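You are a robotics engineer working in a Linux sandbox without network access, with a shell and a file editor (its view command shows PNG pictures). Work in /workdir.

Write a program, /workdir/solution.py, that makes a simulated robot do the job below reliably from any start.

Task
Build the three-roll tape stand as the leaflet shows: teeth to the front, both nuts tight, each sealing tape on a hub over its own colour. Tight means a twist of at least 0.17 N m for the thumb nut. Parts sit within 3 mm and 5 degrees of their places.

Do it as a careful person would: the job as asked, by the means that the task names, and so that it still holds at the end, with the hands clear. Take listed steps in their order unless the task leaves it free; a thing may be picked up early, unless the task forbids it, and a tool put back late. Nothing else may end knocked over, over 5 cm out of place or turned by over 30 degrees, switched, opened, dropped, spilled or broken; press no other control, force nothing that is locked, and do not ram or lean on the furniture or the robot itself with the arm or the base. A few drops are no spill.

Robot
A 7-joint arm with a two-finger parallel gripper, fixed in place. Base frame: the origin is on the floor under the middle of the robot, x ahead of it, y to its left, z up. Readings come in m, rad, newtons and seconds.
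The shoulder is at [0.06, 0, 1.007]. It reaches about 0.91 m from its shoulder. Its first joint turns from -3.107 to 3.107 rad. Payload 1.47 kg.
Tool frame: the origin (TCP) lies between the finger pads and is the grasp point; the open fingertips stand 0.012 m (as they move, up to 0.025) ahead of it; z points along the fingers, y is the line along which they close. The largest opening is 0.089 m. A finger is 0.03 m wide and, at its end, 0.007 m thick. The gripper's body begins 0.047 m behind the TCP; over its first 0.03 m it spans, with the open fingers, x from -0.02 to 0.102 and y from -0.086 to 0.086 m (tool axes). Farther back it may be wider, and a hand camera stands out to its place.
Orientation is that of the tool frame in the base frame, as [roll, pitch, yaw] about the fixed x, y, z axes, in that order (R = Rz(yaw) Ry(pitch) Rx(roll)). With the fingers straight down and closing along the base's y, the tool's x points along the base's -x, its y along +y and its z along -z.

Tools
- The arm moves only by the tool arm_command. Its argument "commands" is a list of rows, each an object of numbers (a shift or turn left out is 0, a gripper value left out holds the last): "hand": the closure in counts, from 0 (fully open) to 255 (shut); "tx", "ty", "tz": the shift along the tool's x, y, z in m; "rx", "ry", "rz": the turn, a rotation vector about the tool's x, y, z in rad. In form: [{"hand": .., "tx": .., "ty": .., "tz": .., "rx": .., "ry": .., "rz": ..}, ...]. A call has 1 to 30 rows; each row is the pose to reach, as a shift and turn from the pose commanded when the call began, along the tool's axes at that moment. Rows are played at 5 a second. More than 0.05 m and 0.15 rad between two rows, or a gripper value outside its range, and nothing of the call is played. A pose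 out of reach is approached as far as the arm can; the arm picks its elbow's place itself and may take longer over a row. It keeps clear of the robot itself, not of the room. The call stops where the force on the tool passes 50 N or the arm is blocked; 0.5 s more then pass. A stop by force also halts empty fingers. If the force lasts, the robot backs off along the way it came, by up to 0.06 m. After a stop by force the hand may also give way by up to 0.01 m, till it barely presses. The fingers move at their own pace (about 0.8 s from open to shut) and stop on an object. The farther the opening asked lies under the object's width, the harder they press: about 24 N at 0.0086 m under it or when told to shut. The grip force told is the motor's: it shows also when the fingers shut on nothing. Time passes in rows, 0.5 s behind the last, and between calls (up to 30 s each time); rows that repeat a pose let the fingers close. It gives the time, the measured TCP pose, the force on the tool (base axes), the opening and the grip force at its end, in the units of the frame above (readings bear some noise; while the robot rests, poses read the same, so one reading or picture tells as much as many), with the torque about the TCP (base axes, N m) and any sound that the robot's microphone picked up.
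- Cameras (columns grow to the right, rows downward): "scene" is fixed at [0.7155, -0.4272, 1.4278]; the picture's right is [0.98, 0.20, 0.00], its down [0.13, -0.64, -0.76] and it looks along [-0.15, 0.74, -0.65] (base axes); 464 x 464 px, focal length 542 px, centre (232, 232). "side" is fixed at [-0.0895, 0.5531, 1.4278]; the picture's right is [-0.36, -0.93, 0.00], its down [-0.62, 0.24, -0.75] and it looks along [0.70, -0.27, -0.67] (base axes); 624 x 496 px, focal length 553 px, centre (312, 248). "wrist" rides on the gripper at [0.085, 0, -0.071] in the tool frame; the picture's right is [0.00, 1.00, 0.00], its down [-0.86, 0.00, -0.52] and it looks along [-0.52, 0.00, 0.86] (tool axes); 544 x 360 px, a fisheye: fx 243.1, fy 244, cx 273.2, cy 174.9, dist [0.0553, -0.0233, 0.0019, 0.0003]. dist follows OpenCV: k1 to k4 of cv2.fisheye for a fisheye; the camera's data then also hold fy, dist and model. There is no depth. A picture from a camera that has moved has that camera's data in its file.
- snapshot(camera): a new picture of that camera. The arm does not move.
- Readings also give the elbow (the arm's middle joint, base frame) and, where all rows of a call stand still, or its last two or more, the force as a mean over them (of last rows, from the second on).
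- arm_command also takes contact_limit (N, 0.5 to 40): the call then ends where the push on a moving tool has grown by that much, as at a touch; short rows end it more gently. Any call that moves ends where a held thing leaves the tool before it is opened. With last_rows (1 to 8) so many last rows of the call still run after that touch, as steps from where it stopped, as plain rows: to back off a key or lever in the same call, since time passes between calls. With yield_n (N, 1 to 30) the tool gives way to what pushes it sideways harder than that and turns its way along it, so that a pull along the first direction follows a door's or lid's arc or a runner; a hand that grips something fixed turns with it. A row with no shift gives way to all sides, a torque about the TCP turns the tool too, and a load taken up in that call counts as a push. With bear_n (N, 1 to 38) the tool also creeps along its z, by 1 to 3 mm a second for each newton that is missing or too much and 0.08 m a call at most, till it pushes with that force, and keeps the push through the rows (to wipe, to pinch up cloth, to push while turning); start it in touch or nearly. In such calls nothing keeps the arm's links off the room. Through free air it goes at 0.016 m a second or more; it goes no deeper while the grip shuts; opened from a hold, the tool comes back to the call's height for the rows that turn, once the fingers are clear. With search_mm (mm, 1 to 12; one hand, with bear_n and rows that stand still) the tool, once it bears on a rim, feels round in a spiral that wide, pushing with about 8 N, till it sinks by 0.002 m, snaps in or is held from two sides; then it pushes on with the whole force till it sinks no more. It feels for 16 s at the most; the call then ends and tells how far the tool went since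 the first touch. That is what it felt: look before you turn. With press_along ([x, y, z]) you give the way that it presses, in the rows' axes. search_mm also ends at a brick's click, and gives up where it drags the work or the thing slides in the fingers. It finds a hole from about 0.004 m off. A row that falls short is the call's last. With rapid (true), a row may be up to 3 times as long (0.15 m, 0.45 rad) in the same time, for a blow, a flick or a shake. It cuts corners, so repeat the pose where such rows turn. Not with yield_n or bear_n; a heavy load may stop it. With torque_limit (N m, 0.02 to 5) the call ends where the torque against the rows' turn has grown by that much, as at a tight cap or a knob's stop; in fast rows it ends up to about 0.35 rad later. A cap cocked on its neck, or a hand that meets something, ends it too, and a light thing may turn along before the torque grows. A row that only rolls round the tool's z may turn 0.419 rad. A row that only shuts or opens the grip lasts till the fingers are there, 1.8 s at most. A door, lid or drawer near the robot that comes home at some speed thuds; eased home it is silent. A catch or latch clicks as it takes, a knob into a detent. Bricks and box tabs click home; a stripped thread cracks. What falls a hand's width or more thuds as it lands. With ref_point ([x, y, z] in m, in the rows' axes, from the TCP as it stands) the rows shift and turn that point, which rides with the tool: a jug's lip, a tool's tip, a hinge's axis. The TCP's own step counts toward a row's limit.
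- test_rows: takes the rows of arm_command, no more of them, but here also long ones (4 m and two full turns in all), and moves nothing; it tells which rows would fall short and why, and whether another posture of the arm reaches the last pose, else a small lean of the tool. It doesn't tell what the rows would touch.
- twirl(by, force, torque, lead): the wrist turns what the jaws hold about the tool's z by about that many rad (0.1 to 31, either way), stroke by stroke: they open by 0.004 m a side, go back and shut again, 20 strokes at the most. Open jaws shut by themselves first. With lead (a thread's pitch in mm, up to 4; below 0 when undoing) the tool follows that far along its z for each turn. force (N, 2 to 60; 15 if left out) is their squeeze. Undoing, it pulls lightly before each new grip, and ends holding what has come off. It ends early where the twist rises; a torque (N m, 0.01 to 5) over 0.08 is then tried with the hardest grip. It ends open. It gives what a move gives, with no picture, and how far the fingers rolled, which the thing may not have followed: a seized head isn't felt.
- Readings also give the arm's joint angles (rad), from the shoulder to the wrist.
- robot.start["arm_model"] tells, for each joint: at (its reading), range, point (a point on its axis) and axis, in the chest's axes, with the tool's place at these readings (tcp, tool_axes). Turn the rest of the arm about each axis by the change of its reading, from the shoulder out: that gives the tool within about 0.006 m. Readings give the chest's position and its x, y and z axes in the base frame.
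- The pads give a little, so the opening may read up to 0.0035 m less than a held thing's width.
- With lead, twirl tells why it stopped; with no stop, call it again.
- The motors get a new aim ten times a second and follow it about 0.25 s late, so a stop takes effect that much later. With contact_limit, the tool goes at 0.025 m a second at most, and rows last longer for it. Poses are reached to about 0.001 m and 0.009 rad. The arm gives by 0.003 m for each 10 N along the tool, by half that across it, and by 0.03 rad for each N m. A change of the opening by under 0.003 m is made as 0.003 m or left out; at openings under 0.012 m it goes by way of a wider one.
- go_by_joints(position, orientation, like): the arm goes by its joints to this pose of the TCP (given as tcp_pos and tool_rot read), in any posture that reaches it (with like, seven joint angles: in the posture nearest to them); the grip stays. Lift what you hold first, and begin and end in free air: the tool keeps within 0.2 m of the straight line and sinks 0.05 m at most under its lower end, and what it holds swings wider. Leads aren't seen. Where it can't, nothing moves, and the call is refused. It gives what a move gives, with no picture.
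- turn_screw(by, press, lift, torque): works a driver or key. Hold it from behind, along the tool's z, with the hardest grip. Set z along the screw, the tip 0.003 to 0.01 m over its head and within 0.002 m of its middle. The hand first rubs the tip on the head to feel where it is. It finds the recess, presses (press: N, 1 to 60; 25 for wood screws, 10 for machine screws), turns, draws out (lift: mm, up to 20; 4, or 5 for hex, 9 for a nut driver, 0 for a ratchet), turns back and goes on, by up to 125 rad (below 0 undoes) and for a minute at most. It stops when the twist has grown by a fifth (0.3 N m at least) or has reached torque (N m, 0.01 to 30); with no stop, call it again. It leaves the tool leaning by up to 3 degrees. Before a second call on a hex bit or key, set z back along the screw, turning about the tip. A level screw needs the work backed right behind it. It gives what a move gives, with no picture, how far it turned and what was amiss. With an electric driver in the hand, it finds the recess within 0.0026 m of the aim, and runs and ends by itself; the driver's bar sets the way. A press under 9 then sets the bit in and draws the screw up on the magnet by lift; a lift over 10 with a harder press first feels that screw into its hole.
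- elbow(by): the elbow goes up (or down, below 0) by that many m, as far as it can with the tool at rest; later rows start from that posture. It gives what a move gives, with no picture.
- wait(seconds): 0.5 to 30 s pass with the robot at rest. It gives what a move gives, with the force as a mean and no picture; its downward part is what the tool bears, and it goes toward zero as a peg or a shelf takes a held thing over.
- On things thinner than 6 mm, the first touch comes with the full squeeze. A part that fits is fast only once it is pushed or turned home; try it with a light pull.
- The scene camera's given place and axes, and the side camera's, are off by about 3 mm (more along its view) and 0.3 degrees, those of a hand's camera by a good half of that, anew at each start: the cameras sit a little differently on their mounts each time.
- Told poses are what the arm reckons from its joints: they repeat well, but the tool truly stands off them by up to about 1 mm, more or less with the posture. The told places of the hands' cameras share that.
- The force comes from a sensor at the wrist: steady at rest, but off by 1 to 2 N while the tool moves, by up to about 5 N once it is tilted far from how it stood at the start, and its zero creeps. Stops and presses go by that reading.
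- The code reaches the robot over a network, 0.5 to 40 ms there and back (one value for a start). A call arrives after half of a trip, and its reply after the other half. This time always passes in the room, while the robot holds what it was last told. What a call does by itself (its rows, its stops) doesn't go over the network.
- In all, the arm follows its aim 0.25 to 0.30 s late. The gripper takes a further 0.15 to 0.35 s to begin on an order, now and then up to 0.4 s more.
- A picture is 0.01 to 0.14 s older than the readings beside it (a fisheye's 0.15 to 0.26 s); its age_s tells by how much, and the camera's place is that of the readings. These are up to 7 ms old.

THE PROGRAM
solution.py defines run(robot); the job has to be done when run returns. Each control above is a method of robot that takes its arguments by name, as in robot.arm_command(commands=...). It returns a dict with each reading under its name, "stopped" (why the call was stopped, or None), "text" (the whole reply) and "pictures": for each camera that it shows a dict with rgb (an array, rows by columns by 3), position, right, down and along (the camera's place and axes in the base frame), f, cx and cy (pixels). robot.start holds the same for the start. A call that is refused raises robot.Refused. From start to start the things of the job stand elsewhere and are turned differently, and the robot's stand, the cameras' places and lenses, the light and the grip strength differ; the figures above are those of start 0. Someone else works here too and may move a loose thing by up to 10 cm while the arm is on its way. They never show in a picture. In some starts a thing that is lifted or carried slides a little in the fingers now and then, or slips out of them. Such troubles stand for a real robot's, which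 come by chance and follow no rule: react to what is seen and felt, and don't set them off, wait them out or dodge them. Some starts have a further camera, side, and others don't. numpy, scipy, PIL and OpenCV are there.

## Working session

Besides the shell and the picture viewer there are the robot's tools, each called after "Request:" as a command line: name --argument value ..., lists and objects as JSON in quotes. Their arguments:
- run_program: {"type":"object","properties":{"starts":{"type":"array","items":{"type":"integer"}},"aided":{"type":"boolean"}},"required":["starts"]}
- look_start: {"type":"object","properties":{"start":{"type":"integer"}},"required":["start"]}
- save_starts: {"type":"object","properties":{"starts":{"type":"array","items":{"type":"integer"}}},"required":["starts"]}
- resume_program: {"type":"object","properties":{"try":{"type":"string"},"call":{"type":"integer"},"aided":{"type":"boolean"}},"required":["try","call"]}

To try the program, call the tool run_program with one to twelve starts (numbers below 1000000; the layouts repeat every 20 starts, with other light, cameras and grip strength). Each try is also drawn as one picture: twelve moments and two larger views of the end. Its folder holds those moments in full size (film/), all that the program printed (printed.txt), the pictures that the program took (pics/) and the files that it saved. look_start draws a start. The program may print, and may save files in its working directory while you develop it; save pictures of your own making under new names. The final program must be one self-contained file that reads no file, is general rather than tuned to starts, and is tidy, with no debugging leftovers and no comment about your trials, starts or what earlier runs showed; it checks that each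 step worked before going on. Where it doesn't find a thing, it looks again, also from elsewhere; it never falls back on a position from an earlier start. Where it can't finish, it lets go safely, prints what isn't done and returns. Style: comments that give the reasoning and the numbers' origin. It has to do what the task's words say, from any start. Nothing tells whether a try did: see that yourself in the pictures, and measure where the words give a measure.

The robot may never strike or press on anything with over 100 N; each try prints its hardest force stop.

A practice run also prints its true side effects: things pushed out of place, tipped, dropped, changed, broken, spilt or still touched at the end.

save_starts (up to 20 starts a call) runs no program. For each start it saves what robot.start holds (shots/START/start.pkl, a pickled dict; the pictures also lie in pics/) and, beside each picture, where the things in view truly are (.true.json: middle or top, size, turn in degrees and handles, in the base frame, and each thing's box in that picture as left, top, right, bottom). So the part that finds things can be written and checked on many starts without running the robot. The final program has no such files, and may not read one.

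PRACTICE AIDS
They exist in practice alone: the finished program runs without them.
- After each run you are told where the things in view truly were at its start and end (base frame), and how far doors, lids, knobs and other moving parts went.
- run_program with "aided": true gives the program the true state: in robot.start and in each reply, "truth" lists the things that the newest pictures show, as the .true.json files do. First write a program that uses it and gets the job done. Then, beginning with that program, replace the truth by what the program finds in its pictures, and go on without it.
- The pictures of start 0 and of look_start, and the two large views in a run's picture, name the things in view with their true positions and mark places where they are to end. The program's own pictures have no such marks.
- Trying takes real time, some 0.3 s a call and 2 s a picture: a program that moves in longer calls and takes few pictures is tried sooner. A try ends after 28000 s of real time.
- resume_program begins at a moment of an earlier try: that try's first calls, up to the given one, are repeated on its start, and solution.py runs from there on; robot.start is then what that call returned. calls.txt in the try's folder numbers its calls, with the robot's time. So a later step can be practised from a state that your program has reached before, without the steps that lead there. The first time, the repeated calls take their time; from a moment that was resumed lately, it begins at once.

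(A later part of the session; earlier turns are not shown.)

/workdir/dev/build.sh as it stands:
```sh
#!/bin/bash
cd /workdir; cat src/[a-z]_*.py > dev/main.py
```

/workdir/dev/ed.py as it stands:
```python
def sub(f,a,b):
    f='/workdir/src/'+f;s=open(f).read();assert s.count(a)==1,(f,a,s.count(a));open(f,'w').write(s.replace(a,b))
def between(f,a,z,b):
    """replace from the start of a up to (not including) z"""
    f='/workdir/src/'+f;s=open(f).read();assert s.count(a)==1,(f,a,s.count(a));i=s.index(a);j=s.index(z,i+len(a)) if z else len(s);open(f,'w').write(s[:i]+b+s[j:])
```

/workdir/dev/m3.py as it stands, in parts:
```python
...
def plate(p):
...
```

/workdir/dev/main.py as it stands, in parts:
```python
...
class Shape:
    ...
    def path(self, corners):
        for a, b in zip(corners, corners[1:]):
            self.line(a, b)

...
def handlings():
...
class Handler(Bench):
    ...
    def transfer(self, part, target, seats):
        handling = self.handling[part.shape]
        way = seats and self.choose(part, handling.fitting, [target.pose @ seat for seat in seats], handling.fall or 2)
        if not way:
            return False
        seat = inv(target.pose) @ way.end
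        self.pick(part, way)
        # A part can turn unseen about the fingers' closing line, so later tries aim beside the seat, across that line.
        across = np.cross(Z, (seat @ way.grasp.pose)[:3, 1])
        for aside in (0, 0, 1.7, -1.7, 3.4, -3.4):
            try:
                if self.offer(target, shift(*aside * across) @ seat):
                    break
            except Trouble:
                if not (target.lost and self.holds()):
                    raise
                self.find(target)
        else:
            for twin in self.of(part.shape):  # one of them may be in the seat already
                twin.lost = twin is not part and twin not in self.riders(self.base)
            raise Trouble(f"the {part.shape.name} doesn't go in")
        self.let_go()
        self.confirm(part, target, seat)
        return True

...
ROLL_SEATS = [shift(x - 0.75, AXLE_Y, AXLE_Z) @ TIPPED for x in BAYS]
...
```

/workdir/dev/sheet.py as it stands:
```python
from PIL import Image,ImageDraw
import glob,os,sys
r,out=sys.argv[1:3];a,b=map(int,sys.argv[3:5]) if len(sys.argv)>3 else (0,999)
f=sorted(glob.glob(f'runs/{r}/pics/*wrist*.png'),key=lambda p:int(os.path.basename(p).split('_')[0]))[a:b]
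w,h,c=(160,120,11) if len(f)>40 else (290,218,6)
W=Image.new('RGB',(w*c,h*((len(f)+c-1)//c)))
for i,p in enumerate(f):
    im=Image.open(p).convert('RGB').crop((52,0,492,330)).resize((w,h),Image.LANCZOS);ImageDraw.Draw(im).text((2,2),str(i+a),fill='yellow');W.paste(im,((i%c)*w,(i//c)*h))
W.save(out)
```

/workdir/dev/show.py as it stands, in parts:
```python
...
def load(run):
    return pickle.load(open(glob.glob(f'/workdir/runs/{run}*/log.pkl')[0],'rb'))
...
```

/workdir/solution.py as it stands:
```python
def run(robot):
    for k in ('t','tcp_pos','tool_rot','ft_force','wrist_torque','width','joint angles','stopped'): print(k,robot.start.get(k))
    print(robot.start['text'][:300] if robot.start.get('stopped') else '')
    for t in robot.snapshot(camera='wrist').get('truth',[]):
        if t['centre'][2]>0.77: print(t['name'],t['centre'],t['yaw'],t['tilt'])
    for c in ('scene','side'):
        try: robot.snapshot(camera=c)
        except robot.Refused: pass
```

Request:
resume_program --try "033_start106" --call 545 --aided true

```text
start 106: the program ran to its end; ended at 1018 s after 3 calls; force stops 0; side effects: ts red is still touched; picture: runs/036_start106/film.png
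truly, at the start (base frame, m): tape stand base middle [0.519, 0.275, 0.769], turned -41.0 degrees; cheek plate middle [0.355, 0.523, 0.764], turned -48.0 degrees; cheek plate middle [0.379, 0.496, 0.764], turned -48.0 degrees; cheek plate middle [0.403, 0.469, 0.764], turned 132.0 degrees; cheek plate middle [0.427, 0.443, 0.764], turned -48.0 degrees; sealing tape middle [0.647, 0.043, 0.767], turned -44.0 degrees; roll hub middle [0.531, 0.029, 0.756], turned -44.0 degrees; sealing tape middle [0.709, 0.109, 0.767], turned -44.0 degrees; roll hub middle [0.593, 0.094, 0.756], turned -44.0 degrees; sealing tape middle [0.585, -0.022, 0.767], turned -44.0 degrees; roll hub middle [0.655, 0.16, 0.756], turned -44.0 degrees; guide rod middle [0.261, 0.36, 0.75], turned -73.0 degrees; tear bar middle [0.214, 0.345, 0.754], turned -73.0 degrees; thumb nut middle [0.332, 0.231, 0.737], turned -29.0 degrees; thumb nut middle [0.446, 0.166, 0.737], turned 9.0 degrees; cheek holder middle [0.391, 0.483, 0.737], turned -48.0 degrees
truly, at the end (base frame, m): tape stand base middle [0.519, 0.275, 0.769], turned -41.0 degrees; cheek plate middle [0.47, 0.316, 0.772], turned -41.0 degrees; cheek plate middle [0.503, 0.289, 0.772], turned -41.0 degrees; cheek plate middle [0.535, 0.262, 0.772], turned -41.0 degrees; cheek plate middle [0.567, 0.235, 0.772], turned -41.0 degrees; sealing tape middle [0.503, 0.32, 0.874], turned -5.0 degrees; roll hub middle [0.531, 0.029, 0.756], turned -44.0 degrees; sealing tape middle [0.709, 0.109, 0.767], turned -44.0 degrees; roll hub middle [0.503, 0.32, 0.874], turned 54.0 degrees; sealing tape middle [0.585, -0.022, 0.767], turned -44.0 degrees; roll hub middle [0.655, 0.16, 0.756], turned -44.0 degrees; guide rod middle [0.504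, 0.259, 0.782], turned -40.0 degrees; tear bar middle [0.485, 0.238, 0.796], turned -41.0 degrees; thumb nut middle [0.553, 0.18, 0.803], turned -177.0 degrees; thumb nut middle [0.419, 0.295, 0.803], turned -76.0 degrees; cheek holder middle [0.391, 0.483, 0.737], turned -48.0 degrees
t 1017.9
tcp_pos [0.5119, 0.3123, 0.892]
tool_rot [-3.137, 0.522, -0.714]
ft_force [-0.4, 0.2, -0.1]
wrist_torque [-0.05, -0.12, 0.0]
width 0.0581
joint angles [0.33, 0.497, 0.11, 1.623, 0.442, 1.276, 0.962]
stopped None

cheek plate [0.47, 0.316, 0.772] -41.0 0
cheek plate [0.503, 0.289, 0.772] -41.0 0
cheek plate [0.535, 0.262, 0.772] -41.0 0
cheek plate [0.567, 0.235, 0.772] -41.0 0
sealing tape [0.504, 0.32, 0.874] -5.0 87
roll hub [0.503, 0.32, 0.873] 54.0 87
guide rod [0.504, 0.259, 0.782] -40.0 9
tear bar [0.485, 0.238, 0.796] -41.0 0
thumb nut [0.553, 0.18, 0.803] -177.0 0
thumb nut [0.419, 0.295, 0.803] -76.0 0
```

View /workdir/v/a.png

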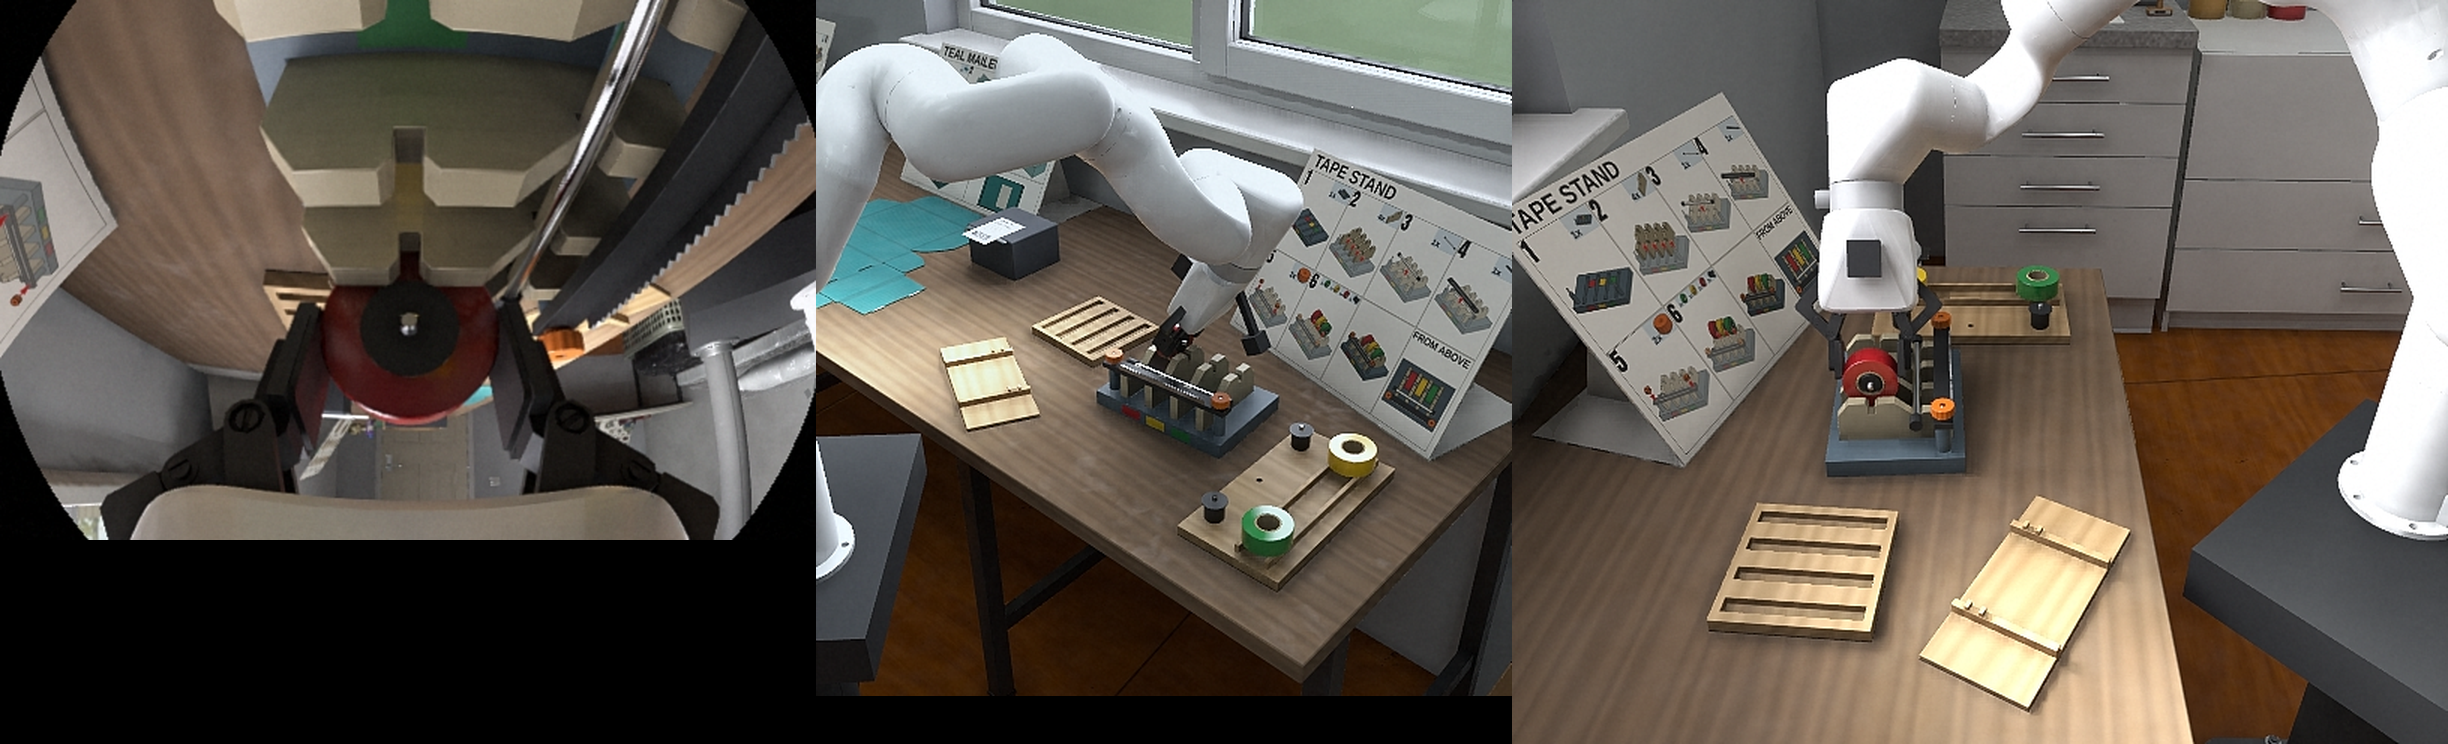

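```bash
cd /workdir/dev; python - <<'EOF'
import main as M,numpy as np
H=M.handlings()[M.ROLL]
for g in H.fitting: print(np.cross(M.Z,(M.ROLL_SEATS[0]@g.pose)[:3,1]).round(2), (M.ROLL_SEATS[0])[:3,2].round(2))
EOF
```

```text
[ 1.  0. -0.] [1. 0. 0.]
[ 1.  0. -0.] [1. 0. 0.]
[ 1.  0. -0.] [1. 0. 0.]
[ 1.  0. -0.] [1. 0. 0.]
```

```bash
cd /workdir/dev; python - <<'EOF'
from ed import sub
sub('g_job.py','''        across = np.cross(Z, (seat @ way.grasp.pose)[:3, 1])
''','''        # For a roll the first of them goes to the left, away from where its flange catches on a plate.
        across = np.cross((seat @ way.grasp.pose)[:3, 1], Z)
''')
EOF
cd ..; sh dev/build.sh; cp dev/main.py solution.py; diff old/final_24of24.py solution.py; awk 'length>120' solution.py; python -c "import solution"
```

```text
1627c1627,1628
<         across = np.cross(Z, (seat @ way.grasp.pose)[:3, 1])
---
>         # For a roll the first of them goes to the left, away from where its flange catches on a plate.
>         across = np.cross((seat @ way.grasp.pose)[:3, 1], Z)
```

Request:
run_program --starts '[106,100,2006,3100,4207,5313,6417,7508,8611,9704,10815,11919]'

```text
start 106: the program ran to its end; ended at 1127 s after 642 calls; force stops 0; side effects: none; picture: runs/037_start106/film.png
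truly, at the start (base frame, m): tape stand base middle [0.519, 0.275, 0.769], turned -41.0 degrees; cheek plate middle [0.355, 0.523, 0.764], turned -48.0 degrees; cheek plate middle [0.379, 0.496, 0.764], turned -48.0 degrees; cheek plate middle [0.403, 0.469, 0.764], turned 132.0 degrees; cheek plate middle [0.427, 0.443, 0.764], turned -48.0 degrees; sealing tape middle [0.647, 0.043, 0.767], turned -44.0 degrees; roll hub middle [0.531, 0.029, 0.756], turned -44.0 degrees; sealing tape middle [0.709, 0.109, 0.767], turned -44.0 degrees; roll hub middle [0.593, 0.094, 0.756], turned -44.0 degrees; sealing tape middle [0.585, -0.022, 0.767], turned -44.0 degrees; roll hub middle [0.655, 0.16, 0.756], turned -44.0 degrees; guide rod middle [0.261, 0.36, 0.75], turned -73.0 degrees; tear bar middle [0.214, 0.345, 0.754], turned -73.0 degrees; thumb nut middle [0.332, 0.231, 0.737], turned -29.0 degrees; thumb nut middle [0.446, 0.166, 0.737], turned 9.0 degrees; cheek holder middle [0.391, 0.483, 0.737], turned -48.0 degrees
truly, at the end (base frame, m): tape stand base middle [0.519, 0.275, 0.769], turned -41.0 degrees; cheek plate middle [0.471, 0.316, 0.772], turned -41.0 degrees; cheek plate middle [0.503, 0.289, 0.772], turned -41.0 degrees; cheek plate middle [0.535, 0.262, 0.772], turned -41.0 degrees; cheek plate middle [0.567, 0.234, 0.772], turned -40.0 degrees; sealing tape middle [0.502, 0.321, 0.789], turned 49.0 degrees; roll hub middle [0.567, 0.266, 0.79], turned 49.0 degrees; sealing tape middle [0.535, 0.293, 0.789], turned -131.0 degrees; roll hub middle [0.502, 0.321, 0.79], turned 49.0 degrees; sealing tape middle [0.566, 0.266, 0.789], turned 49.0 degrees; roll hub middle [0.535, 0.293, 0.79], turned -131.0 degrees; guide rod middle [0.506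, 0.258, 0.782], turned -40.0 degrees; tear bar middle [0.486, 0.238, 0.796], turned -40.0 degrees; thumb nut middle [0.553, 0.18, 0.803], turned 126.0 degrees; thumb nut middle [0.419, 0.295, 0.803], turned -59.0 degrees; roll holder middle [0.626, 0.063, 0.742], turned -44.0 degrees
The tape stand is built.

start 100: the program ran to its end; ended at 1524 s after 872 calls; force stops 0; side effects: none; picture: runs/037_start100/film.png
truly, at the start (base frame, m): tape stand base middle [0.628, 0.269, 0.769], turned 118.0 degrees; cheek plate middle [0.418, 0.555, 0.764], turned -36.0 degrees; cheek plate middle [0.447, 0.534, 0.764], turned -36.0 degrees; cheek plate middle [0.476, 0.513, 0.764], turned 144.0 degrees; cheek plate middle [0.505, 0.492, 0.764], turned -36.0 degrees; sealing tape middle [0.778, 0.061, 0.767], turned -51.0 degrees; roll hub middle [0.661, 0.062, 0.756], turned -51.0 degrees; sealing tape middle [0.847, 0.118, 0.767], turned -51.0 degrees; roll hub middle [0.731, 0.119, 0.756], turned -51.0 degrees; sealing tape middle [0.708, 0.004, 0.767], turned -51.0 degrees; roll hub middle [0.801, 0.176, 0.756], turned -51.0 degrees; guide rod middle [0.352, 0.419, 0.75], turned -39.0 degrees; tear bar middle [0.321, 0.38, 0.754], turned -39.0 degrees; thumb nut middle [0.419, 0.197, 0.737], turned -133.0 degrees; thumb nut middle [0.599, 0.084, 0.737], turned -1.0 degrees
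truly, at the end (base frame, m): tape stand base middle [0.629, 0.269, 0.769], turned 118.0 degrees; cheek plate middle [0.659, 0.214, 0.772], turned 119.0 degrees; cheek plate middle [0.639, 0.251, 0.772], turned 118.0 degrees; cheek plate middle [0.618, 0.288, 0.772], turned 118.0 degrees; cheek plate middle [0.599, 0.325, 0.772], turned 118.0 degrees; sealing tape middle [0.628, 0.218, 0.789], turned 29.0 degrees; roll hub middle [0.587, 0.295, 0.79], turned 28.0 degrees; sealing tape middle [0.607, 0.259, 0.789], turned 29.0 degrees; roll hub middle [0.628, 0.219, 0.79], turned 29.0 degrees; sealing tape middle [0.587, 0.295, 0.789], turned 28.0 degrees; roll hub middle [0.607, 0.259, 0.79], turned 28.0 degrees; guide rod middle [0.648, 0.28, 0.782], turned -62.0 degrees; tear bar middle [0.672, 0.294, 0.796], turned 118.0 degrees; thumb nut middle [0.631, 0.371, 0.803], turned -43.0 degrees; thumb nut middle [0.714, 0.216, 0.803], turned -62.0 degrees; tape stand leaflet middle [0.804, 0.465, 0.863], turned -47.0 degrees
Trying again: the arm was stopped on its way: the held thing left the tool; the commanded pose is now the measured one
Trying again: the arm was stopped: stopped in row 4: the held thing left the tool; the commanded pose is now the measured one
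Trying again: the arm was stopped: stopped in row 5: the held thing left the tool; the commanded pose is now the measured one
The tape stand is built.

start 2006: the program ran to its end; ended at 1140 s after 647 calls; force stops 0; side effects: none; picture: runs/037_start2006/film.png
truly, at the start (base frame, m): tape stand base middle [0.519, 0.275, 0.769], turned -41.0 degrees; cheek plate middle [0.355, 0.523, 0.764], turned -48.0 degrees; cheek plate middle [0.379, 0.496, 0.764], turned -48.0 degrees; cheek plate middle [0.403, 0.469, 0.764], turned 132.0 degrees; cheek plate middle [0.427, 0.443, 0.764], turned -48.0 degrees; sealing tape middle [0.647, 0.043, 0.767], turned -44.0 degrees; roll hub middle [0.531, 0.029, 0.756], turned -44.0 degrees; sealing tape middle [0.709, 0.109, 0.767], turned -44.0 degrees; roll hub middle [0.593, 0.094, 0.756], turned -44.0 degrees; sealing tape middle [0.585, -0.022, 0.767], turned -44.0 degrees; roll hub middle [0.655, 0.16, 0.756], turned -44.0 degrees; guide rod middle [0.261, 0.36, 0.75], turned -73.0 degrees; tear bar middle [0.214, 0.345, 0.754], turned -73.0 degrees; thumb nut middle [0.332, 0.231, 0.737], turned -29.0 degrees; thumb nut middle [0.446, 0.166, 0.737], turned 9.0 degrees; roll holder middle [0.626, 0.063, 0.742], turned -44.0 degrees
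truly, at the end (base frame, m): tape stand base middle [0.519, 0.275, 0.769], turned -41.0 degrees; cheek plate middle [0.471, 0.316, 0.772], turned -41.0 degrees; cheek plate middle [0.503, 0.289, 0.772], turned -41.0 degrees; cheek plate middle [0.535, 0.262, 0.772], turned -41.0 degrees; cheek plate middle [0.567, 0.234, 0.772], turned -41.0 degrees; sealing tape middle [0.503, 0.32, 0.789], turned 50.0 degrees; roll hub middle [0.566, 0.267, 0.79], turned 49.0 degrees; sealing tape middle [0.535, 0.293, 0.789], turned -131.0 degrees; roll hub middle [0.503, 0.32, 0.79], turned 50.0 degrees; sealing tape middle [0.566, 0.267, 0.789], turned 49.0 degrees; roll hub middle [0.535, 0.293, 0.79], turned -131.0 degrees; guide rod middle [0.505, 0.259, 0.782], turned -40.0 degrees; tear bar middle [0.486, 0.237, 0.796], turned -41.0 degrees; thumb nut middle [0.553, 0.18, 0.803], turned -53.0 degrees; thumb nut middle [0.419, 0.295, 0.803], turned 136.0 degrees; roll holder middle [0.626, 0.063, 0.742], turned -44.0 degrees
The tape stand is built.

start 3100: the program ran to its end; ended at 1215 s after 695 calls; force stops 0; side effects: none; picture: runs/037_start3100/film.png
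truly, at the start (base frame, m): tape stand base middle [0.629, 0.269, 0.769], turned 118.0 degrees; cheek plate middle [0.418, 0.555, 0.764], turned -36.0 degrees; cheek plate middle [0.447, 0.534, 0.764], turned -36.0 degrees; cheek plate middle [0.476, 0.513, 0.764], turned 144.0 degrees; cheek plate middle [0.505, 0.492, 0.764], turned -36.0 degrees; sealing tape middle [0.778, 0.061, 0.767], turned -51.0 degrees; roll hub middle [0.661, 0.062, 0.756], turned -51.0 degrees; sealing tape middle [0.847, 0.118, 0.767], turned -51.0 degrees; roll hub middle [0.731, 0.118, 0.756], turned -51.0 degrees; sealing tape middle [0.708, 0.004, 0.767], turned -51.0 degrees; roll hub middle [0.801, 0.175, 0.756], turned -51.0 degrees; guide rod middle [0.353, 0.419, 0.75], turned -39.0 degrees; tear bar middle [0.321, 0.38, 0.754], turned -39.0 degrees; thumb nut middle [0.419, 0.197, 0.737], turned -133.0 degrees; thumb nut middle [0.599, 0.084, 0.737], turned -1.0 degrees; bar holder middle [0.335, 0.397, 0.74], turned -39.0 degrees
truly, at the end (base frame, m): tape stand base middle [0.628, 0.269, 0.769], turned 118.0 degrees; cheek plate middle [0.659, 0.214, 0.772], turned 118.0 degrees; cheek plate middle [0.638, 0.251, 0.772], turned 118.0 degrees; cheek plate middle [0.618, 0.288, 0.772], turned 118.0 degrees; cheek plate middle [0.599, 0.325, 0.772], turned 119.0 degrees; sealing tape middle [0.627, 0.221, 0.789], turned 30.0 degrees; roll hub middle [0.588, 0.295, 0.79], turned 28.0 degrees; sealing tape middle [0.607, 0.259, 0.789], turned 28.0 degrees; roll hub middle [0.627, 0.221, 0.79], turned -150.0 degrees; sealing tape middle [0.588, 0.296, 0.789], turned 28.0 degrees; roll hub middle [0.607, 0.259, 0.79], turned 28.0 degrees; guide rod middle [0.648, 0.28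, 0.782], turned -62.0 degrees; tear bar middle [0.672, 0.292, 0.796], turned 118.0 degrees; thumb nut middle [0.631, 0.371, 0.803], turned 49.0 degrees; thumb nut middle [0.714, 0.216, 0.803], turned -53.0 degrees; tape stand leaflet middle [0.804, 0.465, 0.863], turned -47.0 degrees
Trying again: the thumb nut is not where it was
The tape stand is built.

start 4207: the program ran to its end; ended at 1133 s after 647 calls; force stops 0; side effects: none; picture: runs/037_start4207/film.png
truly, at the start (base frame, m): tape stand base middle [0.562, 0.301, 0.769], turned 132.0 degrees; cheek plate middle [0.362, 0.558, 0.764], turned -56.0 degrees; cheek plate middle [0.382, 0.528, 0.764], turned -56.0 degrees; cheek plate middle [0.403, 0.498, 0.764], turned 124.0 degrees; cheek plate middle [0.423, 0.469, 0.764], turned -56.0 degrees; sealing tape middle [0.7, 0.08, 0.767], turned -45.0 degrees; roll hub middle [0.584, 0.069, 0.756], turned -45.0 degrees; sealing tape middle [0.764, 0.143, 0.767], turned -45.0 degrees; roll hub middle [0.648, 0.132, 0.756], turned -45.0 degrees; sealing tape middle [0.636, 0.016, 0.767], turned -45.0 degrees; roll hub middle [0.711, 0.196, 0.756], turned -45.0 degrees; guide rod middle [0.296, 0.398, 0.75], turned -46.0 degrees; tear bar middle [0.261, 0.364, 0.754], turned -46.0 degrees; thumb nut middle [0.462, 0.218, 0.737], turned -163.0 degrees; thumb nut middle [0.409, 0.166, 0.737], turned -14.0 degrees; roll holder middle [0.68, 0.1, 0.742], turned -45.0 degrees
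truly, at the end (base frame, m): tape stand base middle [0.562, 0.301, 0.769], turned 132.0 degrees; cheek plate middle [0.605, 0.255, 0.772], turned 132.0 degrees; cheek plate middle [0.576, 0.286, 0.772], turned 132.0 degrees; cheek plate middle [0.548, 0.317, 0.772], turned 133.0 degrees; cheek plate middle [0.519, 0.349, 0.772], turned 132.0 degrees; sealing tape middle [0.573, 0.254, 0.789], turned -138.0 degrees; roll hub middle [0.516, 0.317, 0.79], turned 41.0 degrees; sealing tape middle [0.544, 0.285, 0.789], turned 42.0 degrees; roll hub middle [0.572, 0.254, 0.79], turned -137.0 degrees; sealing tape middle [0.516, 0.317, 0.789], turned 43.0 degrees; roll hub middle [0.545, 0.285, 0.79], turned -138.0 degrees; guide rod middle [0.578, 0.316, 0.782], turned 132.0 degrees; tear bar middle [0.598, 0.335, 0.796], turned 133.0 degrees; thumb nut middle [0.658, 0.27, 0.803], turned 123.0 degrees; thumb nut middle [0.54, 0.4, 0.803], turned -137.0 degrees; tape stand leaflet middle [0.676, 0.507, 0.863], turned -44.0 degrees
The tape stand is built.

start 5313: the program ran to its end; ended at 1334 s after 748 calls; force stops 0; side effects: none; picture: runs/037_start5313/film.png
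truly, at the start (base frame, m): tape stand base middle [0.543, 0.347, 0.769], turned 44.0 degrees; cheek plate middle [0.307, 0.552, 0.764], turned -20.0 degrees; cheek plate middle [0.341, 0.54, 0.764], turned -20.0 degrees; cheek plate middle [0.374, 0.528, 0.764], turned 160.0 degrees; cheek plate middle [0.408, 0.516, 0.764], turned -20.0 degrees; sealing tape middle [0.686, 0.097, 0.767], turned -48.0 degrees; roll hub middle [0.569, 0.091, 0.756], turned -48.0 degrees; sealing tape middle [0.752, 0.157, 0.767], turned -48.0 degrees; roll hub middle [0.636, 0.151, 0.756], turned -48.0 degrees; sealing tape middle [0.619, 0.036, 0.767], turned -48.0 degrees; roll hub middle [0.702, 0.212, 0.756], turned -48.0 degrees; guide rod middle [0.226, 0.454, 0.75], turned -42.0 degrees; tear bar middle [0.193, 0.417, 0.754], turned -42.0 degrees; thumb nut middle [0.349, 0.35, 0.737], turned 171.0 degrees; thumb nut middle [0.436, 0.247, 0.737], turned 105.0 degrees; bar holder middle [0.207, 0.433, 0.74], turned -42.0 degrees
truly, at the end (base frame, m): tape stand base middle [0.534, 0.307, 0.769], turned 111.0 degrees; cheek plate middle [0.557, 0.249, 0.772], turned 111.0 degrees; cheek plate middle [0.542, 0.288, 0.772], turned 111.0 degrees; cheek plate middle [0.526, 0.327, 0.772], turned 111.0 degrees; cheek plate middle [0.512, 0.367, 0.772], turned 111.0 degrees; sealing tape middle [0.527, 0.259, 0.789], turned 23.0 degrees; roll hub middle [0.497, 0.338, 0.79], turned -160.0 degrees; sealing tape middle [0.512, 0.3, 0.789], turned 21.0 degrees; roll hub middle [0.527, 0.26, 0.79], turned -158.0 degrees; sealing tape middle [0.497, 0.338, 0.789], turned 21.0 degrees; roll hub middle [0.512, 0.3, 0.79], turned -159.0 degrees; guide rod middle [0.554, 0.316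, 0.782], turned -69.0 degrees; tear bar middle [0.581, 0.326, 0.796], turned 111.0 degrees; thumb nut middle [0.549, 0.407, 0.803], turned 111.0 degrees; thumb nut middle [0.612, 0.243, 0.803], turned -163.0 degrees; roll holder middle [0.667, 0.117, 0.742], turned -48.0 degrees
Trying again: the thumb nut is not where it was
The tape stand is built.

start 6417: the program ran to its end; ended at 6975 s after 3883 calls; force stops 0; side effects: none; picture: runs/037_start6417/film.png
truly, at the start (base frame, m): tape stand base middle [0.523, 0.294, 0.769], turned -39.0 degrees; cheek plate middle [0.329, 0.546, 0.764], turned -52.0 degrees; cheek plate middle [0.351, 0.517, 0.764], turned -52.0 degrees; cheek plate middle [0.373, 0.489, 0.764], turned 128.0 degrees; cheek plate middle [0.395, 0.46, 0.764], turned -52.0 degrees; sealing tape middle [0.704, 0.098, 0.767], turned -50.0 degrees; roll hub middle [0.588, 0.096, 0.756], turned -50.0 degrees; sealing tape middle [0.773, 0.157, 0.767], turned -50.0 degrees; roll hub middle [0.656, 0.155, 0.756], turned -50.0 degrees; sealing tape middle [0.636, 0.04, 0.767], turned -50.0 degrees; roll hub middle [0.725, 0.213, 0.756], turned -50.0 degrees; guide rod middle [0.239, 0.405, 0.75], turned -42.0 degrees; tear bar middle [0.206, 0.369, 0.754], turned -42.0 degrees; thumb nut middle [0.353, 0.232, 0.737], turned -159.0 degrees; thumb nut middle [0.474, 0.151, 0.737], turned -26.0 degrees; roll holder middle [0.686, 0.12, 0.742], turned -50.0 degrees
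truly, at the end (base frame, m): tape stand base middle [0.523, 0.294, 0.769], turned -39.0 degrees; cheek plate middle [0.474, 0.334, 0.772], turned -39.0 degrees; cheek plate middle [0.506, 0.307, 0.772], turned -39.0 degrees; cheek plate middle [0.539, 0.281, 0.772], turned -39.0 degrees; cheek plate middle [0.572, 0.254, 0.772], turned -39.0 degrees; sealing tape middle [0.704, 0.098, 0.767], turned -50.0 degrees; roll hub middle [0.588, 0.096, 0.756], turned -50.0 degrees; sealing tape middle [0.773, 0.157, 0.767], turned -50.0 degrees; roll hub middle [0.656, 0.155, 0.756], turned -50.0 degrees; sealing tape middle [0.636, 0.04, 0.767], turned -50.0 degrees; roll hub middle [0.725, 0.213, 0.756], turned -50.0 degrees; guide rod middle [0.509, 0.276, 0.782], turned -39.0 degrees; tear bar middle [0.492, 0.255, 0.796], turned -39.0 degrees; thumb nut middle [0.172, 0.023, 0.057], turned 98.0 degrees; thumb nut middle [0.423, 0.31, 0.803], turned 110.0 degrees; cheek holder middle [0.362, 0.503, 0.737], turned -52.0 degrees
truly, parts that move: teal mailer right front ear turns from 90 (shut) to 0 (open) degrees: -0 at the start, -0 to -0 on the way, -0 at the end; teal mailer right inner wall turns from 90 (shut) to 0 (open) degrees: 0 at the start, 0 to 0 on the way, 0 at the end
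Trying again: the arm was stopped on its way: the held thing left the tool; the commanded pose is now the measured one
Trying again: the thumb nut can't be taken where it lies
Trying again: the thumb nut is not where it was
Trying again: the fingers missed the thumb nut
Trying again: the thumb nut is nowhere to be seen
Trying again: the thumb nut is not where it was
Trying again: the thumb nut is not where it was
Trying again: the thumb nut is not where it was
Trying again: the thumb nut can't be taken where it lies
Trying again: the fingers missed the thumb nut
Trying again: the thumb nut is not where it was
Trying again: the thumb nut can't be taken where it lies
Trying again: the thumb nut can't be taken where it lies
Trying again: the thumb nut can't be taken where it lies
Trying again: the thumb nut can't be taken where it lies
Trying again: the thumb nut can't be taken where it lies
Not done: fitting a thumb nut, fitting a roll of tape, fitting a roll of tape, fitting a roll of tape

start 7508: the program ran to its end; ended at 1254 s after 728 calls; force stops 0; side effects: none; picture: runs/037_start7508/film.png
truly, at the start (base frame, m): tape stand base middle [0.693, 0.268, 0.769], turned 157.0 degrees; cheek plate middle [0.439, 0.504, 0.764], turned -49.0 degrees; cheek plate middle [0.463, 0.477, 0.764], turned -49.0 degrees; cheek plate middle [0.487, 0.45, 0.764], turned 131.0 degrees; cheek plate middle [0.51, 0.422, 0.764], turned -49.0 degrees; sealing tape middle [0.829, 0.03, 0.767], turned -52.0 degrees; roll hub middle [0.713, 0.033, 0.756], turned -52.0 degrees; sealing tape middle [0.9, 0.085, 0.767], turned -52.0 degrees; roll hub middle [0.784, 0.088, 0.756], turned -52.0 degrees; sealing tape middle [0.758, -0.025, 0.767],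 turned -52.0 degrees; roll hub middle [0.855, 0.143, 0.756], turned -52.0 degrees; guide rod middle [0.395, 0.353, 0.75], turned -50.0 degrees; tear bar middle [0.357, 0.321, 0.754], turned -50.0 degrees; thumb nut middle [0.5, 0.219, 0.737], turned -22.0 degrees; thumb nut middle [0.534, 0.179, 0.737], turned 141.0 degrees; bar holder middle [0.374, 0.335, 0.74], turned -50.0 degrees
truly, at the end (base frame, m): tape stand base middle [0.629, 0.239, 0.769], turned 121.0 degrees; cheek plate middle [0.661, 0.185, 0.772], turned 121.0 degrees; cheek plate middle [0.639, 0.221, 0.772], turned 121.0 degrees; cheek plate middle [0.617, 0.257, 0.772], turned 121.0 degrees; cheek plate middle [0.596, 0.293, 0.772], turned 121.0 degrees; sealing tape middle [0.63, 0.191, 0.789], turned -148.0 degrees; roll hub middle [0.587, 0.263, 0.79], turned 30.0 degrees; sealing tape middle [0.608, 0.228, 0.789], turned 31.0 degrees; roll hub middle [0.63, 0.191, 0.79], turned -148.0 degrees; sealing tape middle [0.587, 0.263, 0.789], turned 31.0 degrees; roll hub middle [0.608, 0.227, 0.79], turned 31.0 degrees; guide rod middle [0.648, 0.251, 0.782], turned -59.0 degrees; tear bar middle [0.672, 0.265, 0.796], turned 121.0 degrees; thumb nut middle [0.626, 0.34, 0.803], turned 150.0 degrees; thumb nut middle [0.717, 0.189, 0.803], turned -162.0 degrees; roll holder middle [0.812, 0.052, 0.742], turned -52.0 degrees
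The tape stand is built.

start 8611: the program ran to its end; ended at 1356 s after 774 calls; force stops 0; side effects: none; picture: runs/037_start8611/film.png
truly, at the start (base frame, m): tape stand base middle [0.509, -0.191, 0.769], turned 128.0 degrees; cheek plate middle [0.567, 0.099, 0.764], turned -104.0 degrees; cheek plate middle [0.558, 0.064, 0.764], turned -104.0 degrees; cheek plate middle [0.549, 0.029, 0.764], turned 76.0 degrees; cheek plate middle [0.54, -0.005, 0.764], turned -104.0 degrees; sealing tape middle [0.47, -0.441, 0.767], turned -93.0 degrees; roll hub middle [0.384, -0.362, 0.756], turned -93.0 degrees; sealing tape middle [0.56, -0.446, 0.767], turned -93.0 degrees; roll hub middle [0.474, -0.367, 0.756], turned -93.0 degrees; sealing tape middle [0.38, -0.436, 0.767], turned -93.0 degrees; roll hub middle [0.564, -0.372, 0.756], turned -93.0 degrees; guide rod middle [0.35, 0.094, 0.75], turned -86.0 degrees; tear bar middle [0.301, 0.091, 0.754], turned -86.0 degrees; thumb nut middle [0.309, -0.06, 0.737], turned 130.0 degrees; thumb nut middle [0.353, -0.171, 0.737], turned -21.0 degrees; cheek holder middle [0.554, 0.047, 0.737], turned -104.0 degrees
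truly, at the end (base frame, m): tape stand base middle [0.509, -0.191, 0.769], turned 128.0 degrees; cheek plate middle [0.548, -0.24, 0.772], turned 128.0 degrees; cheek plate middle [0.522, -0.208, 0.772], turned 128.0 degrees; cheek plate middle [0.496, -0.175, 0.772], turned 128.0 degrees; cheek plate middle [0.47, -0.142, 0.772], turned 128.0 degrees; sealing tape middle [0.516, -0.238, 0.789], turned 38.0 degrees; roll hub middle [0.464, -0.174, 0.79], turned -142.0 degrees; sealing tape middle [0.49, -0.205, 0.789], turned 39.0 degrees; roll hub middle [0.516, -0.238, 0.79], turned -142.0 degrees; sealing tape middle [0.464, -0.174, 0.789], turned 38.0 degrees; roll hub middle [0.49, -0.205, 0.79], turned -141.0 degrees; guide rod middle [0.525, -0.176, 0.782], turned -51.0 degrees; tear bar middle [0.549, -0.16, 0.796], turned 128.0 degrees; thumb nut middle [0.603, -0.229, 0.803], turned 16.0 degrees; thumb nut middle [0.494, -0.091, 0.803], turned -54.0 degrees; roll holder middle [0.472, -0.413, 0.742], turned -93.0 degrees
truly, parts that move: teal mailer right inner wall turns from 90 (shut) to 0 (open) degrees: 0 at the start, 0 to 0 on the way, 0 at the end
Trying again: the arm was stopped: stopped in row 5: the held thing left the tool; the commanded pose is now the measured one
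The tape stand is built.

start 9704: the program ran to its end; ended at 1195 s after 684 calls; force stops 0; side effects: none; picture: runs/037_start9704/film.png
truly, at the start (base frame, m): tape stand base middle [0.554, 0.472, 0.769], turned -123.0 degrees; cheek plate middle [0.335, 0.681, 0.764], turned -37.0 degrees; cheek plate middle [0.363, 0.659, 0.764], turned -37.0 degrees; cheek plate middle [0.392, 0.638, 0.764], turned 143.0 degrees; cheek plate middle [0.421, 0.616, 0.764], turned -37.0 degrees; sealing tape middle [0.722, 0.182, 0.767], turned -42.0 degrees; roll hub middle [0.606, 0.165, 0.756], turned -42.0 degrees; sealing tape middle [0.782, 0.249, 0.767], turned -42.0 degrees; roll hub middle [0.667, 0.232, 0.756], turned -42.0 degrees; sealing tape middle [0.661, 0.115, 0.767], turned -42.0 degrees; roll hub middle [0.727, 0.299, 0.756], turned -42.0 degrees; guide rod middle [0.294, 0.532, 0.75], turned -50.0 degrees; tear bar middle [0.256, 0.501, 0.754], turned -50.0 degrees; thumb nut middle [0.404, 0.376, 0.737], turned 77.0 degrees; thumb nut middle [0.616, 0.35, 0.737], turned -32.0 degrees; roll holder middle [0.701, 0.201, 0.742], turned -42.0 degrees
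truly, at the end (base frame, m): tape stand base middle [0.518, 0.397, 0.769], turned -108.0 degrees; cheek plate middle [0.537, 0.457, 0.772], turned -108.0 degrees; cheek plate middle [0.524, 0.416, 0.772], turned -108.0 degrees; cheek plate middle [0.512, 0.377, 0.772], turned -108.0 degrees; cheek plate middle [0.499, 0.337, 0.772], turned -108.0 degrees; sealing tape middle [0.554, 0.43, 0.789], turned -15.0 degrees; roll hub middle [0.529, 0.351, 0.79], turned -18.0 degrees; sealing tape middle [0.541, 0.389, 0.789], turned 163.0 degrees; roll hub middle [0.554, 0.43, 0.79], turned 165.0 degrees; sealing tape middle [0.529, 0.351, 0.789], turned 162.0 degrees; roll hub middle [0.541, 0.389, 0.79], turned 163.0 degrees; guide rod middle [0.497, 0.403, 0.782], turned 73.0 degrees; tear bar middle [0.47, 0.411, 0.796], turned -108.0 degrees; thumb nut middle [0.497, 0.496, 0.803], turned -54.0 degrees; thumb nut middle [0.444, 0.328, 0.803], turned -146.0 degrees; roll holder middle [0.701, 0.201, 0.742], turned -42.0 degrees
The tape stand is built.

start 10815: the program ran to its end; ended at 1233 s after 708 calls; force stops 0; side effects: none; picture: runs/037_start10815/film.png
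truly, at the start (base frame, m): tape stand base middle [0.531, 0.341, 0.769], turned 61.0 degrees; cheek plate middle [0.337, 0.544, 0.764], turned -26.0 degrees; cheek plate middle [0.369, 0.528, 0.764], turned -26.0 degrees; cheek plate middle [0.401, 0.512, 0.764], turned 154.0 degrees; cheek plate middle [0.433, 0.496, 0.764], turned -26.0 degrees; sealing tape middle [0.673, 0.138, 0.767], turned -57.0 degrees; roll hub middle [0.557, 0.15, 0.756], turned -57.0 degrees; sealing tape middle [0.748, 0.188, 0.767], turned -57.0 degrees; roll hub middle [0.632, 0.2, 0.756], turned -57.0 degrees; sealing tape middle [0.598, 0.088, 0.767], turned -57.0 degrees; roll hub middle [0.707, 0.249, 0.756], turned -57.0 degrees; guide rod middle [0.269, 0.433, 0.75], turned -46.0 degrees; tear bar middle [0.233, 0.399, 0.754], turned -46.0 degrees; thumb nut middle [0.359, 0.23, 0.737], turned -144.0 degrees; thumb nut middle [0.379, 0.168, 0.737], turned -101.0 degrees; roll holder middle [0.657, 0.161, 0.742], turned -57.0 degrees
truly, at the end (base frame, m): tape stand base middle [0.52, 0.326, 0.769], turned 114.0 degrees; cheek plate middle [0.545, 0.268, 0.772], turned 114.0 degrees; cheek plate middle [0.528, 0.306, 0.772], turned 114.0 degrees; cheek plate middle [0.511, 0.345, 0.772], turned 114.0 degrees; cheek plate middle [0.495, 0.383, 0.772], turned 114.0 degrees; sealing tape middle [0.514, 0.278, 0.789], turned 26.0 degrees; roll hub middle [0.481, 0.355, 0.79], turned 23.0 degrees; sealing tape middle [0.497, 0.317, 0.789], turned 24.0 degrees; roll hub middle [0.514, 0.278, 0.79], turned 25.0 degrees; sealing tape middle [0.481, 0.355, 0.789], turned 24.0 degrees; roll hub middle [0.497, 0.316, 0.79], turned 24.0 degrees; guide rod middle [0.539, 0.335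, 0.782], turned -66.0 degrees; tear bar middle [0.565, 0.346, 0.796], turned 114.0 degrees; thumb nut middle [0.601, 0.265, 0.803], turned 38.0 degrees; thumb nut middle [0.53, 0.426, 0.803], turned -28.0 degrees; roll holder middle [0.657, 0.161, 0.742], turned -57.0 degrees
The tape stand is built.

start 11919: the program ran to its end; ended at 1896 s after 1008 calls; force stops 0; side effects: none; picture: runs/037_start11919/film.png
truly, at the start (base frame, m): tape stand base middle [0.561, 0.335, 0.769], turned -64.0 degrees; cheek plate middle [0.335, 0.611, 0.764], turned -29.0 degrees; cheek plate middle [0.366, 0.593, 0.764], turned -29.0 degrees; cheek plate middle [0.398, 0.576, 0.764], turned 151.0 degrees; cheek plate middle [0.429, 0.558, 0.764], turned -29.0 degrees; sealing tape middle [0.747, 0.162, 0.767], turned -53.0 degrees; roll hub middle [0.631, 0.166, 0.756], turned -53.0 degrees; sealing tape middle [0.819, 0.216, 0.767], turned -53.0 degrees; roll hub middle [0.702, 0.221, 0.756], turned -53.0 degrees; sealing tape middle [0.675, 0.107, 0.767], turned -53.0 degrees; roll hub middle [0.774, 0.275, 0.756], turned -53.0 degrees; guide rod middle [0.267, 0.474, 0.75], turned -30.0 degrees; tear bar middle [0.242, 0.431, 0.754], turned -30.0 degrees; thumb nut middle [0.381, 0.291, 0.737], turned -21.0 degrees; thumb nut middle [0.508, 0.144, 0.737], turned 4.0 degrees; bar holder middle [0.253, 0.45, 0.74], turned -30.0 degrees
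truly, at the end (base frame, m): tape stand base middle [0.561, 0.334, 0.769], turned -64.0 degrees; cheek plate middle [0.532, 0.391, 0.772], turned -64.0 degrees; cheek plate middle [0.552, 0.353, 0.772], turned -64.0 degrees; cheek plate middle [0.57, 0.316, 0.772], turned -63.0 degrees; cheek plate middle [0.589, 0.278, 0.772], turned -64.0 degrees; sealing tape middle [0.563, 0.383, 0.789], turned 28.0 degrees; roll hub middle [0.601, 0.307, 0.79], turned 27.0 degrees; sealing tape middle [0.582, 0.345, 0.789], turned -154.0 degrees; roll hub middle [0.564, 0.382, 0.79], turned 28.0 degrees; sealing tape middle [0.601, 0.307, 0.789], turned -153.0 degrees; roll hub middle [0.582, 0.345, 0.79], turned -154.0 degrees; guide rod middle [0.54, 0.326, 0.782], turned 116.0 degrees; tear bar middle [0.516, 0.312, 0.796], turned -64.0 degrees; thumb nut middle [0.477, 0.391, 0.803], turned -100.0 degrees; thumb nut middle [0.555, 0.233, 0.803], turned 15.0 degrees; roll holder middle [0.73, 0.184, 0.742], turned -53.0 degrees
Trying again: the arm was stopped on its way: the held thing left the tool; the commanded pose is now the measured one
Trying again: the arm was stopped: stopped in row 5: the held thing left the tool; the commanded pose is now the measured one
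The tape stand is built.
```

```bash
cd /workdir; python - <<'EOF'
from PIL import Image,ImageDraw
import glob,os,json
r='037_start6417'
f=sorted(glob.glob(f'runs/{r}/pics/*wrist*.png'),key=lambda p:int(os.path.basename(p).split('_')[0]))
print(len(f))
a=58;w,h,c=290,218,6
W=Image.new('RGB',(w*c,h*3))
for i,p in enumerate(f[a:a+18]):
    d=json.load(open(p[:-3]+'json'))
    im=Image.open(p).convert('RGB').crop((52,0,492,330)).resize((w,h),Image.LANCZOS);ImageDraw.Draw(im).text((2,2),f'{i+a} {[round(x*1000) for x in d["position"]]}',fill='yellow');W.paste(im,((i%c)*w,(i//c)*h))
W.save('v/a.png')
EOF
awk -v a=60 -v b=66 '/snapshot/{n++} n>=a&&n<b{printf "%s %s %s%s; ",$1,$2,substr($4,1,4),(/snapshot/?"#" n:"")}' runs/037_start6417/calls.txt
```

```text
624
356 648.6 snap#60; 357 649.8 arm_; 358 650.8 wait; 359 650.8 snap#61; 360 653.7 arm_; 361 655.0 arm_; 362 656.4 arm_; 363 658.0 arm_; 364 659.0 wait; 365 659.0 snap#62; 366 660.0 wait; 367 661.5 go_b; 368 662.5 wait; 369 663.5 arm_; 370 665.5 go_b; 371 666.5 arm_; 372 667.5 wait; 373 667.5 snap#63; 374 669.0 go_b; 375 670.9 go_b; 376 671.8 arm_; 377 672.8 wait; 378 672.9 snap#64; 379 675.0 go_b; 380 677.7 go_b; 381 679.2 arm_; 382 680.2 wait; 383 680.2 snap#65; 384 688.1 go_b; 385 691.2 go_b; 386 692.2 arm_; 387 693.2 wait; 
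```

View /workdir/v/a.png

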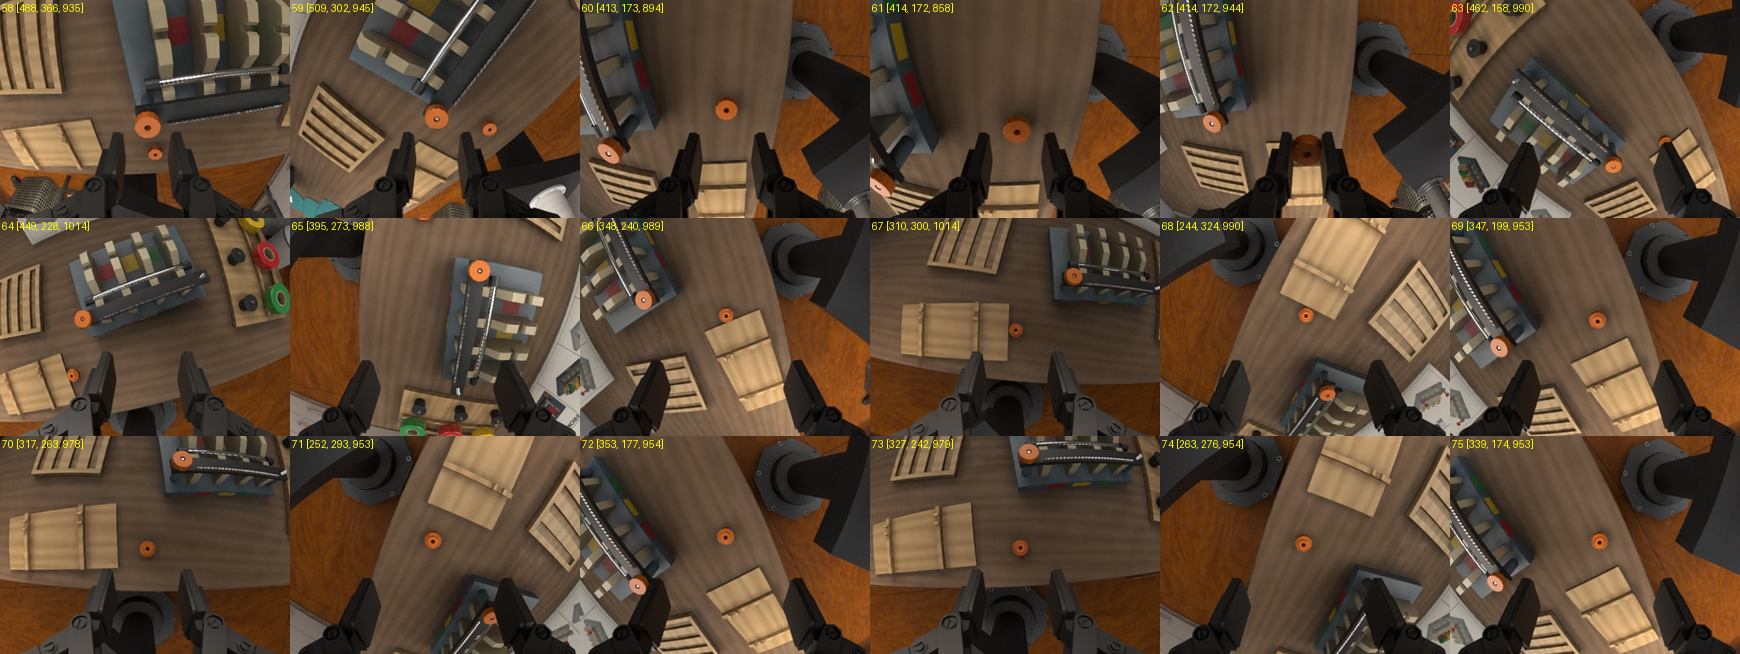

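```bash
cd /workdir; cat dev/sim.py; ls dev; ls runs | grep -E "start(17|37|57|77)$"; python dev/sheet.py 037_start6417 v/a.png 75 141
```

```text
"""Rebuilds a Job from a logged state, without a robot."""
from show import *
import main as M
class Fake:
    class Refused(Exception): pass
    def __init__(s,start): s.start=start
def job_from(L,state,start=0,call=None):
    st=pickle.load(open(f'/workdir/shots/{start%20}/start.pkl','rb'))
    j=Job(Fake(st))
    j.parts=[Part(SH[n] if n in SH else getattr(M,'LEAFLET'),p.copy(),l) for n,p,l in state['parts']]
    j.base=j.of(BASE)[0];j.leaflet=(j.of(LEAFLET)+[None])[0];j.holder=(j.of(HOLDER)+[None])[0];j.desk=state['desk'];j.arm.mount[:]=state['mount']
    c=[c for c in L['calls'][:call or state['call']] if 'tcp_pos' in c[2]][-1]
    j.arm.read(c[2])
    return j
def spy_case(L,k,start=0):
    c=L['spies'][k];j=job_from(L,c,start);part=j.parts[c['index']] if c['index'] is not None else Part(SH[c['shape']],c['pose'])
    part.pose=c['pose'];V=[getview(L,i,j.arm.mount) for i in c['views']]
    return j,part,V,c
__pycache__
bias.py
build.sh
calls.py
cam.py
cases
cases.py
crop.py
drops.py
ed.py
ends.py
ev.sh
lay.py
lg.sh
m1.py
m2.py
m3.py
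main.py
main_old.py
meas.py
mont.py
multi.py
mv.py
nat.py
ortho.py
rec.py
rf.py
sheet.py
show.py
sim.py
t1.py
t10.py
t11.py
t12.py
t13.py
t14.py
t15.py
t16.py
t17.py
t18.py
t19.py
t2.py
t20.py
t21.py
t22.py
t23.py
t24.py
t25.py
t26.py
t27.py
t28.py
t29.py
t3.py
t4.py
t5.py
t6.py
t7.py
t8.py
t9.py
top.py
tr.sh
tw.py
wrap.py
029_start57
032_start77
```

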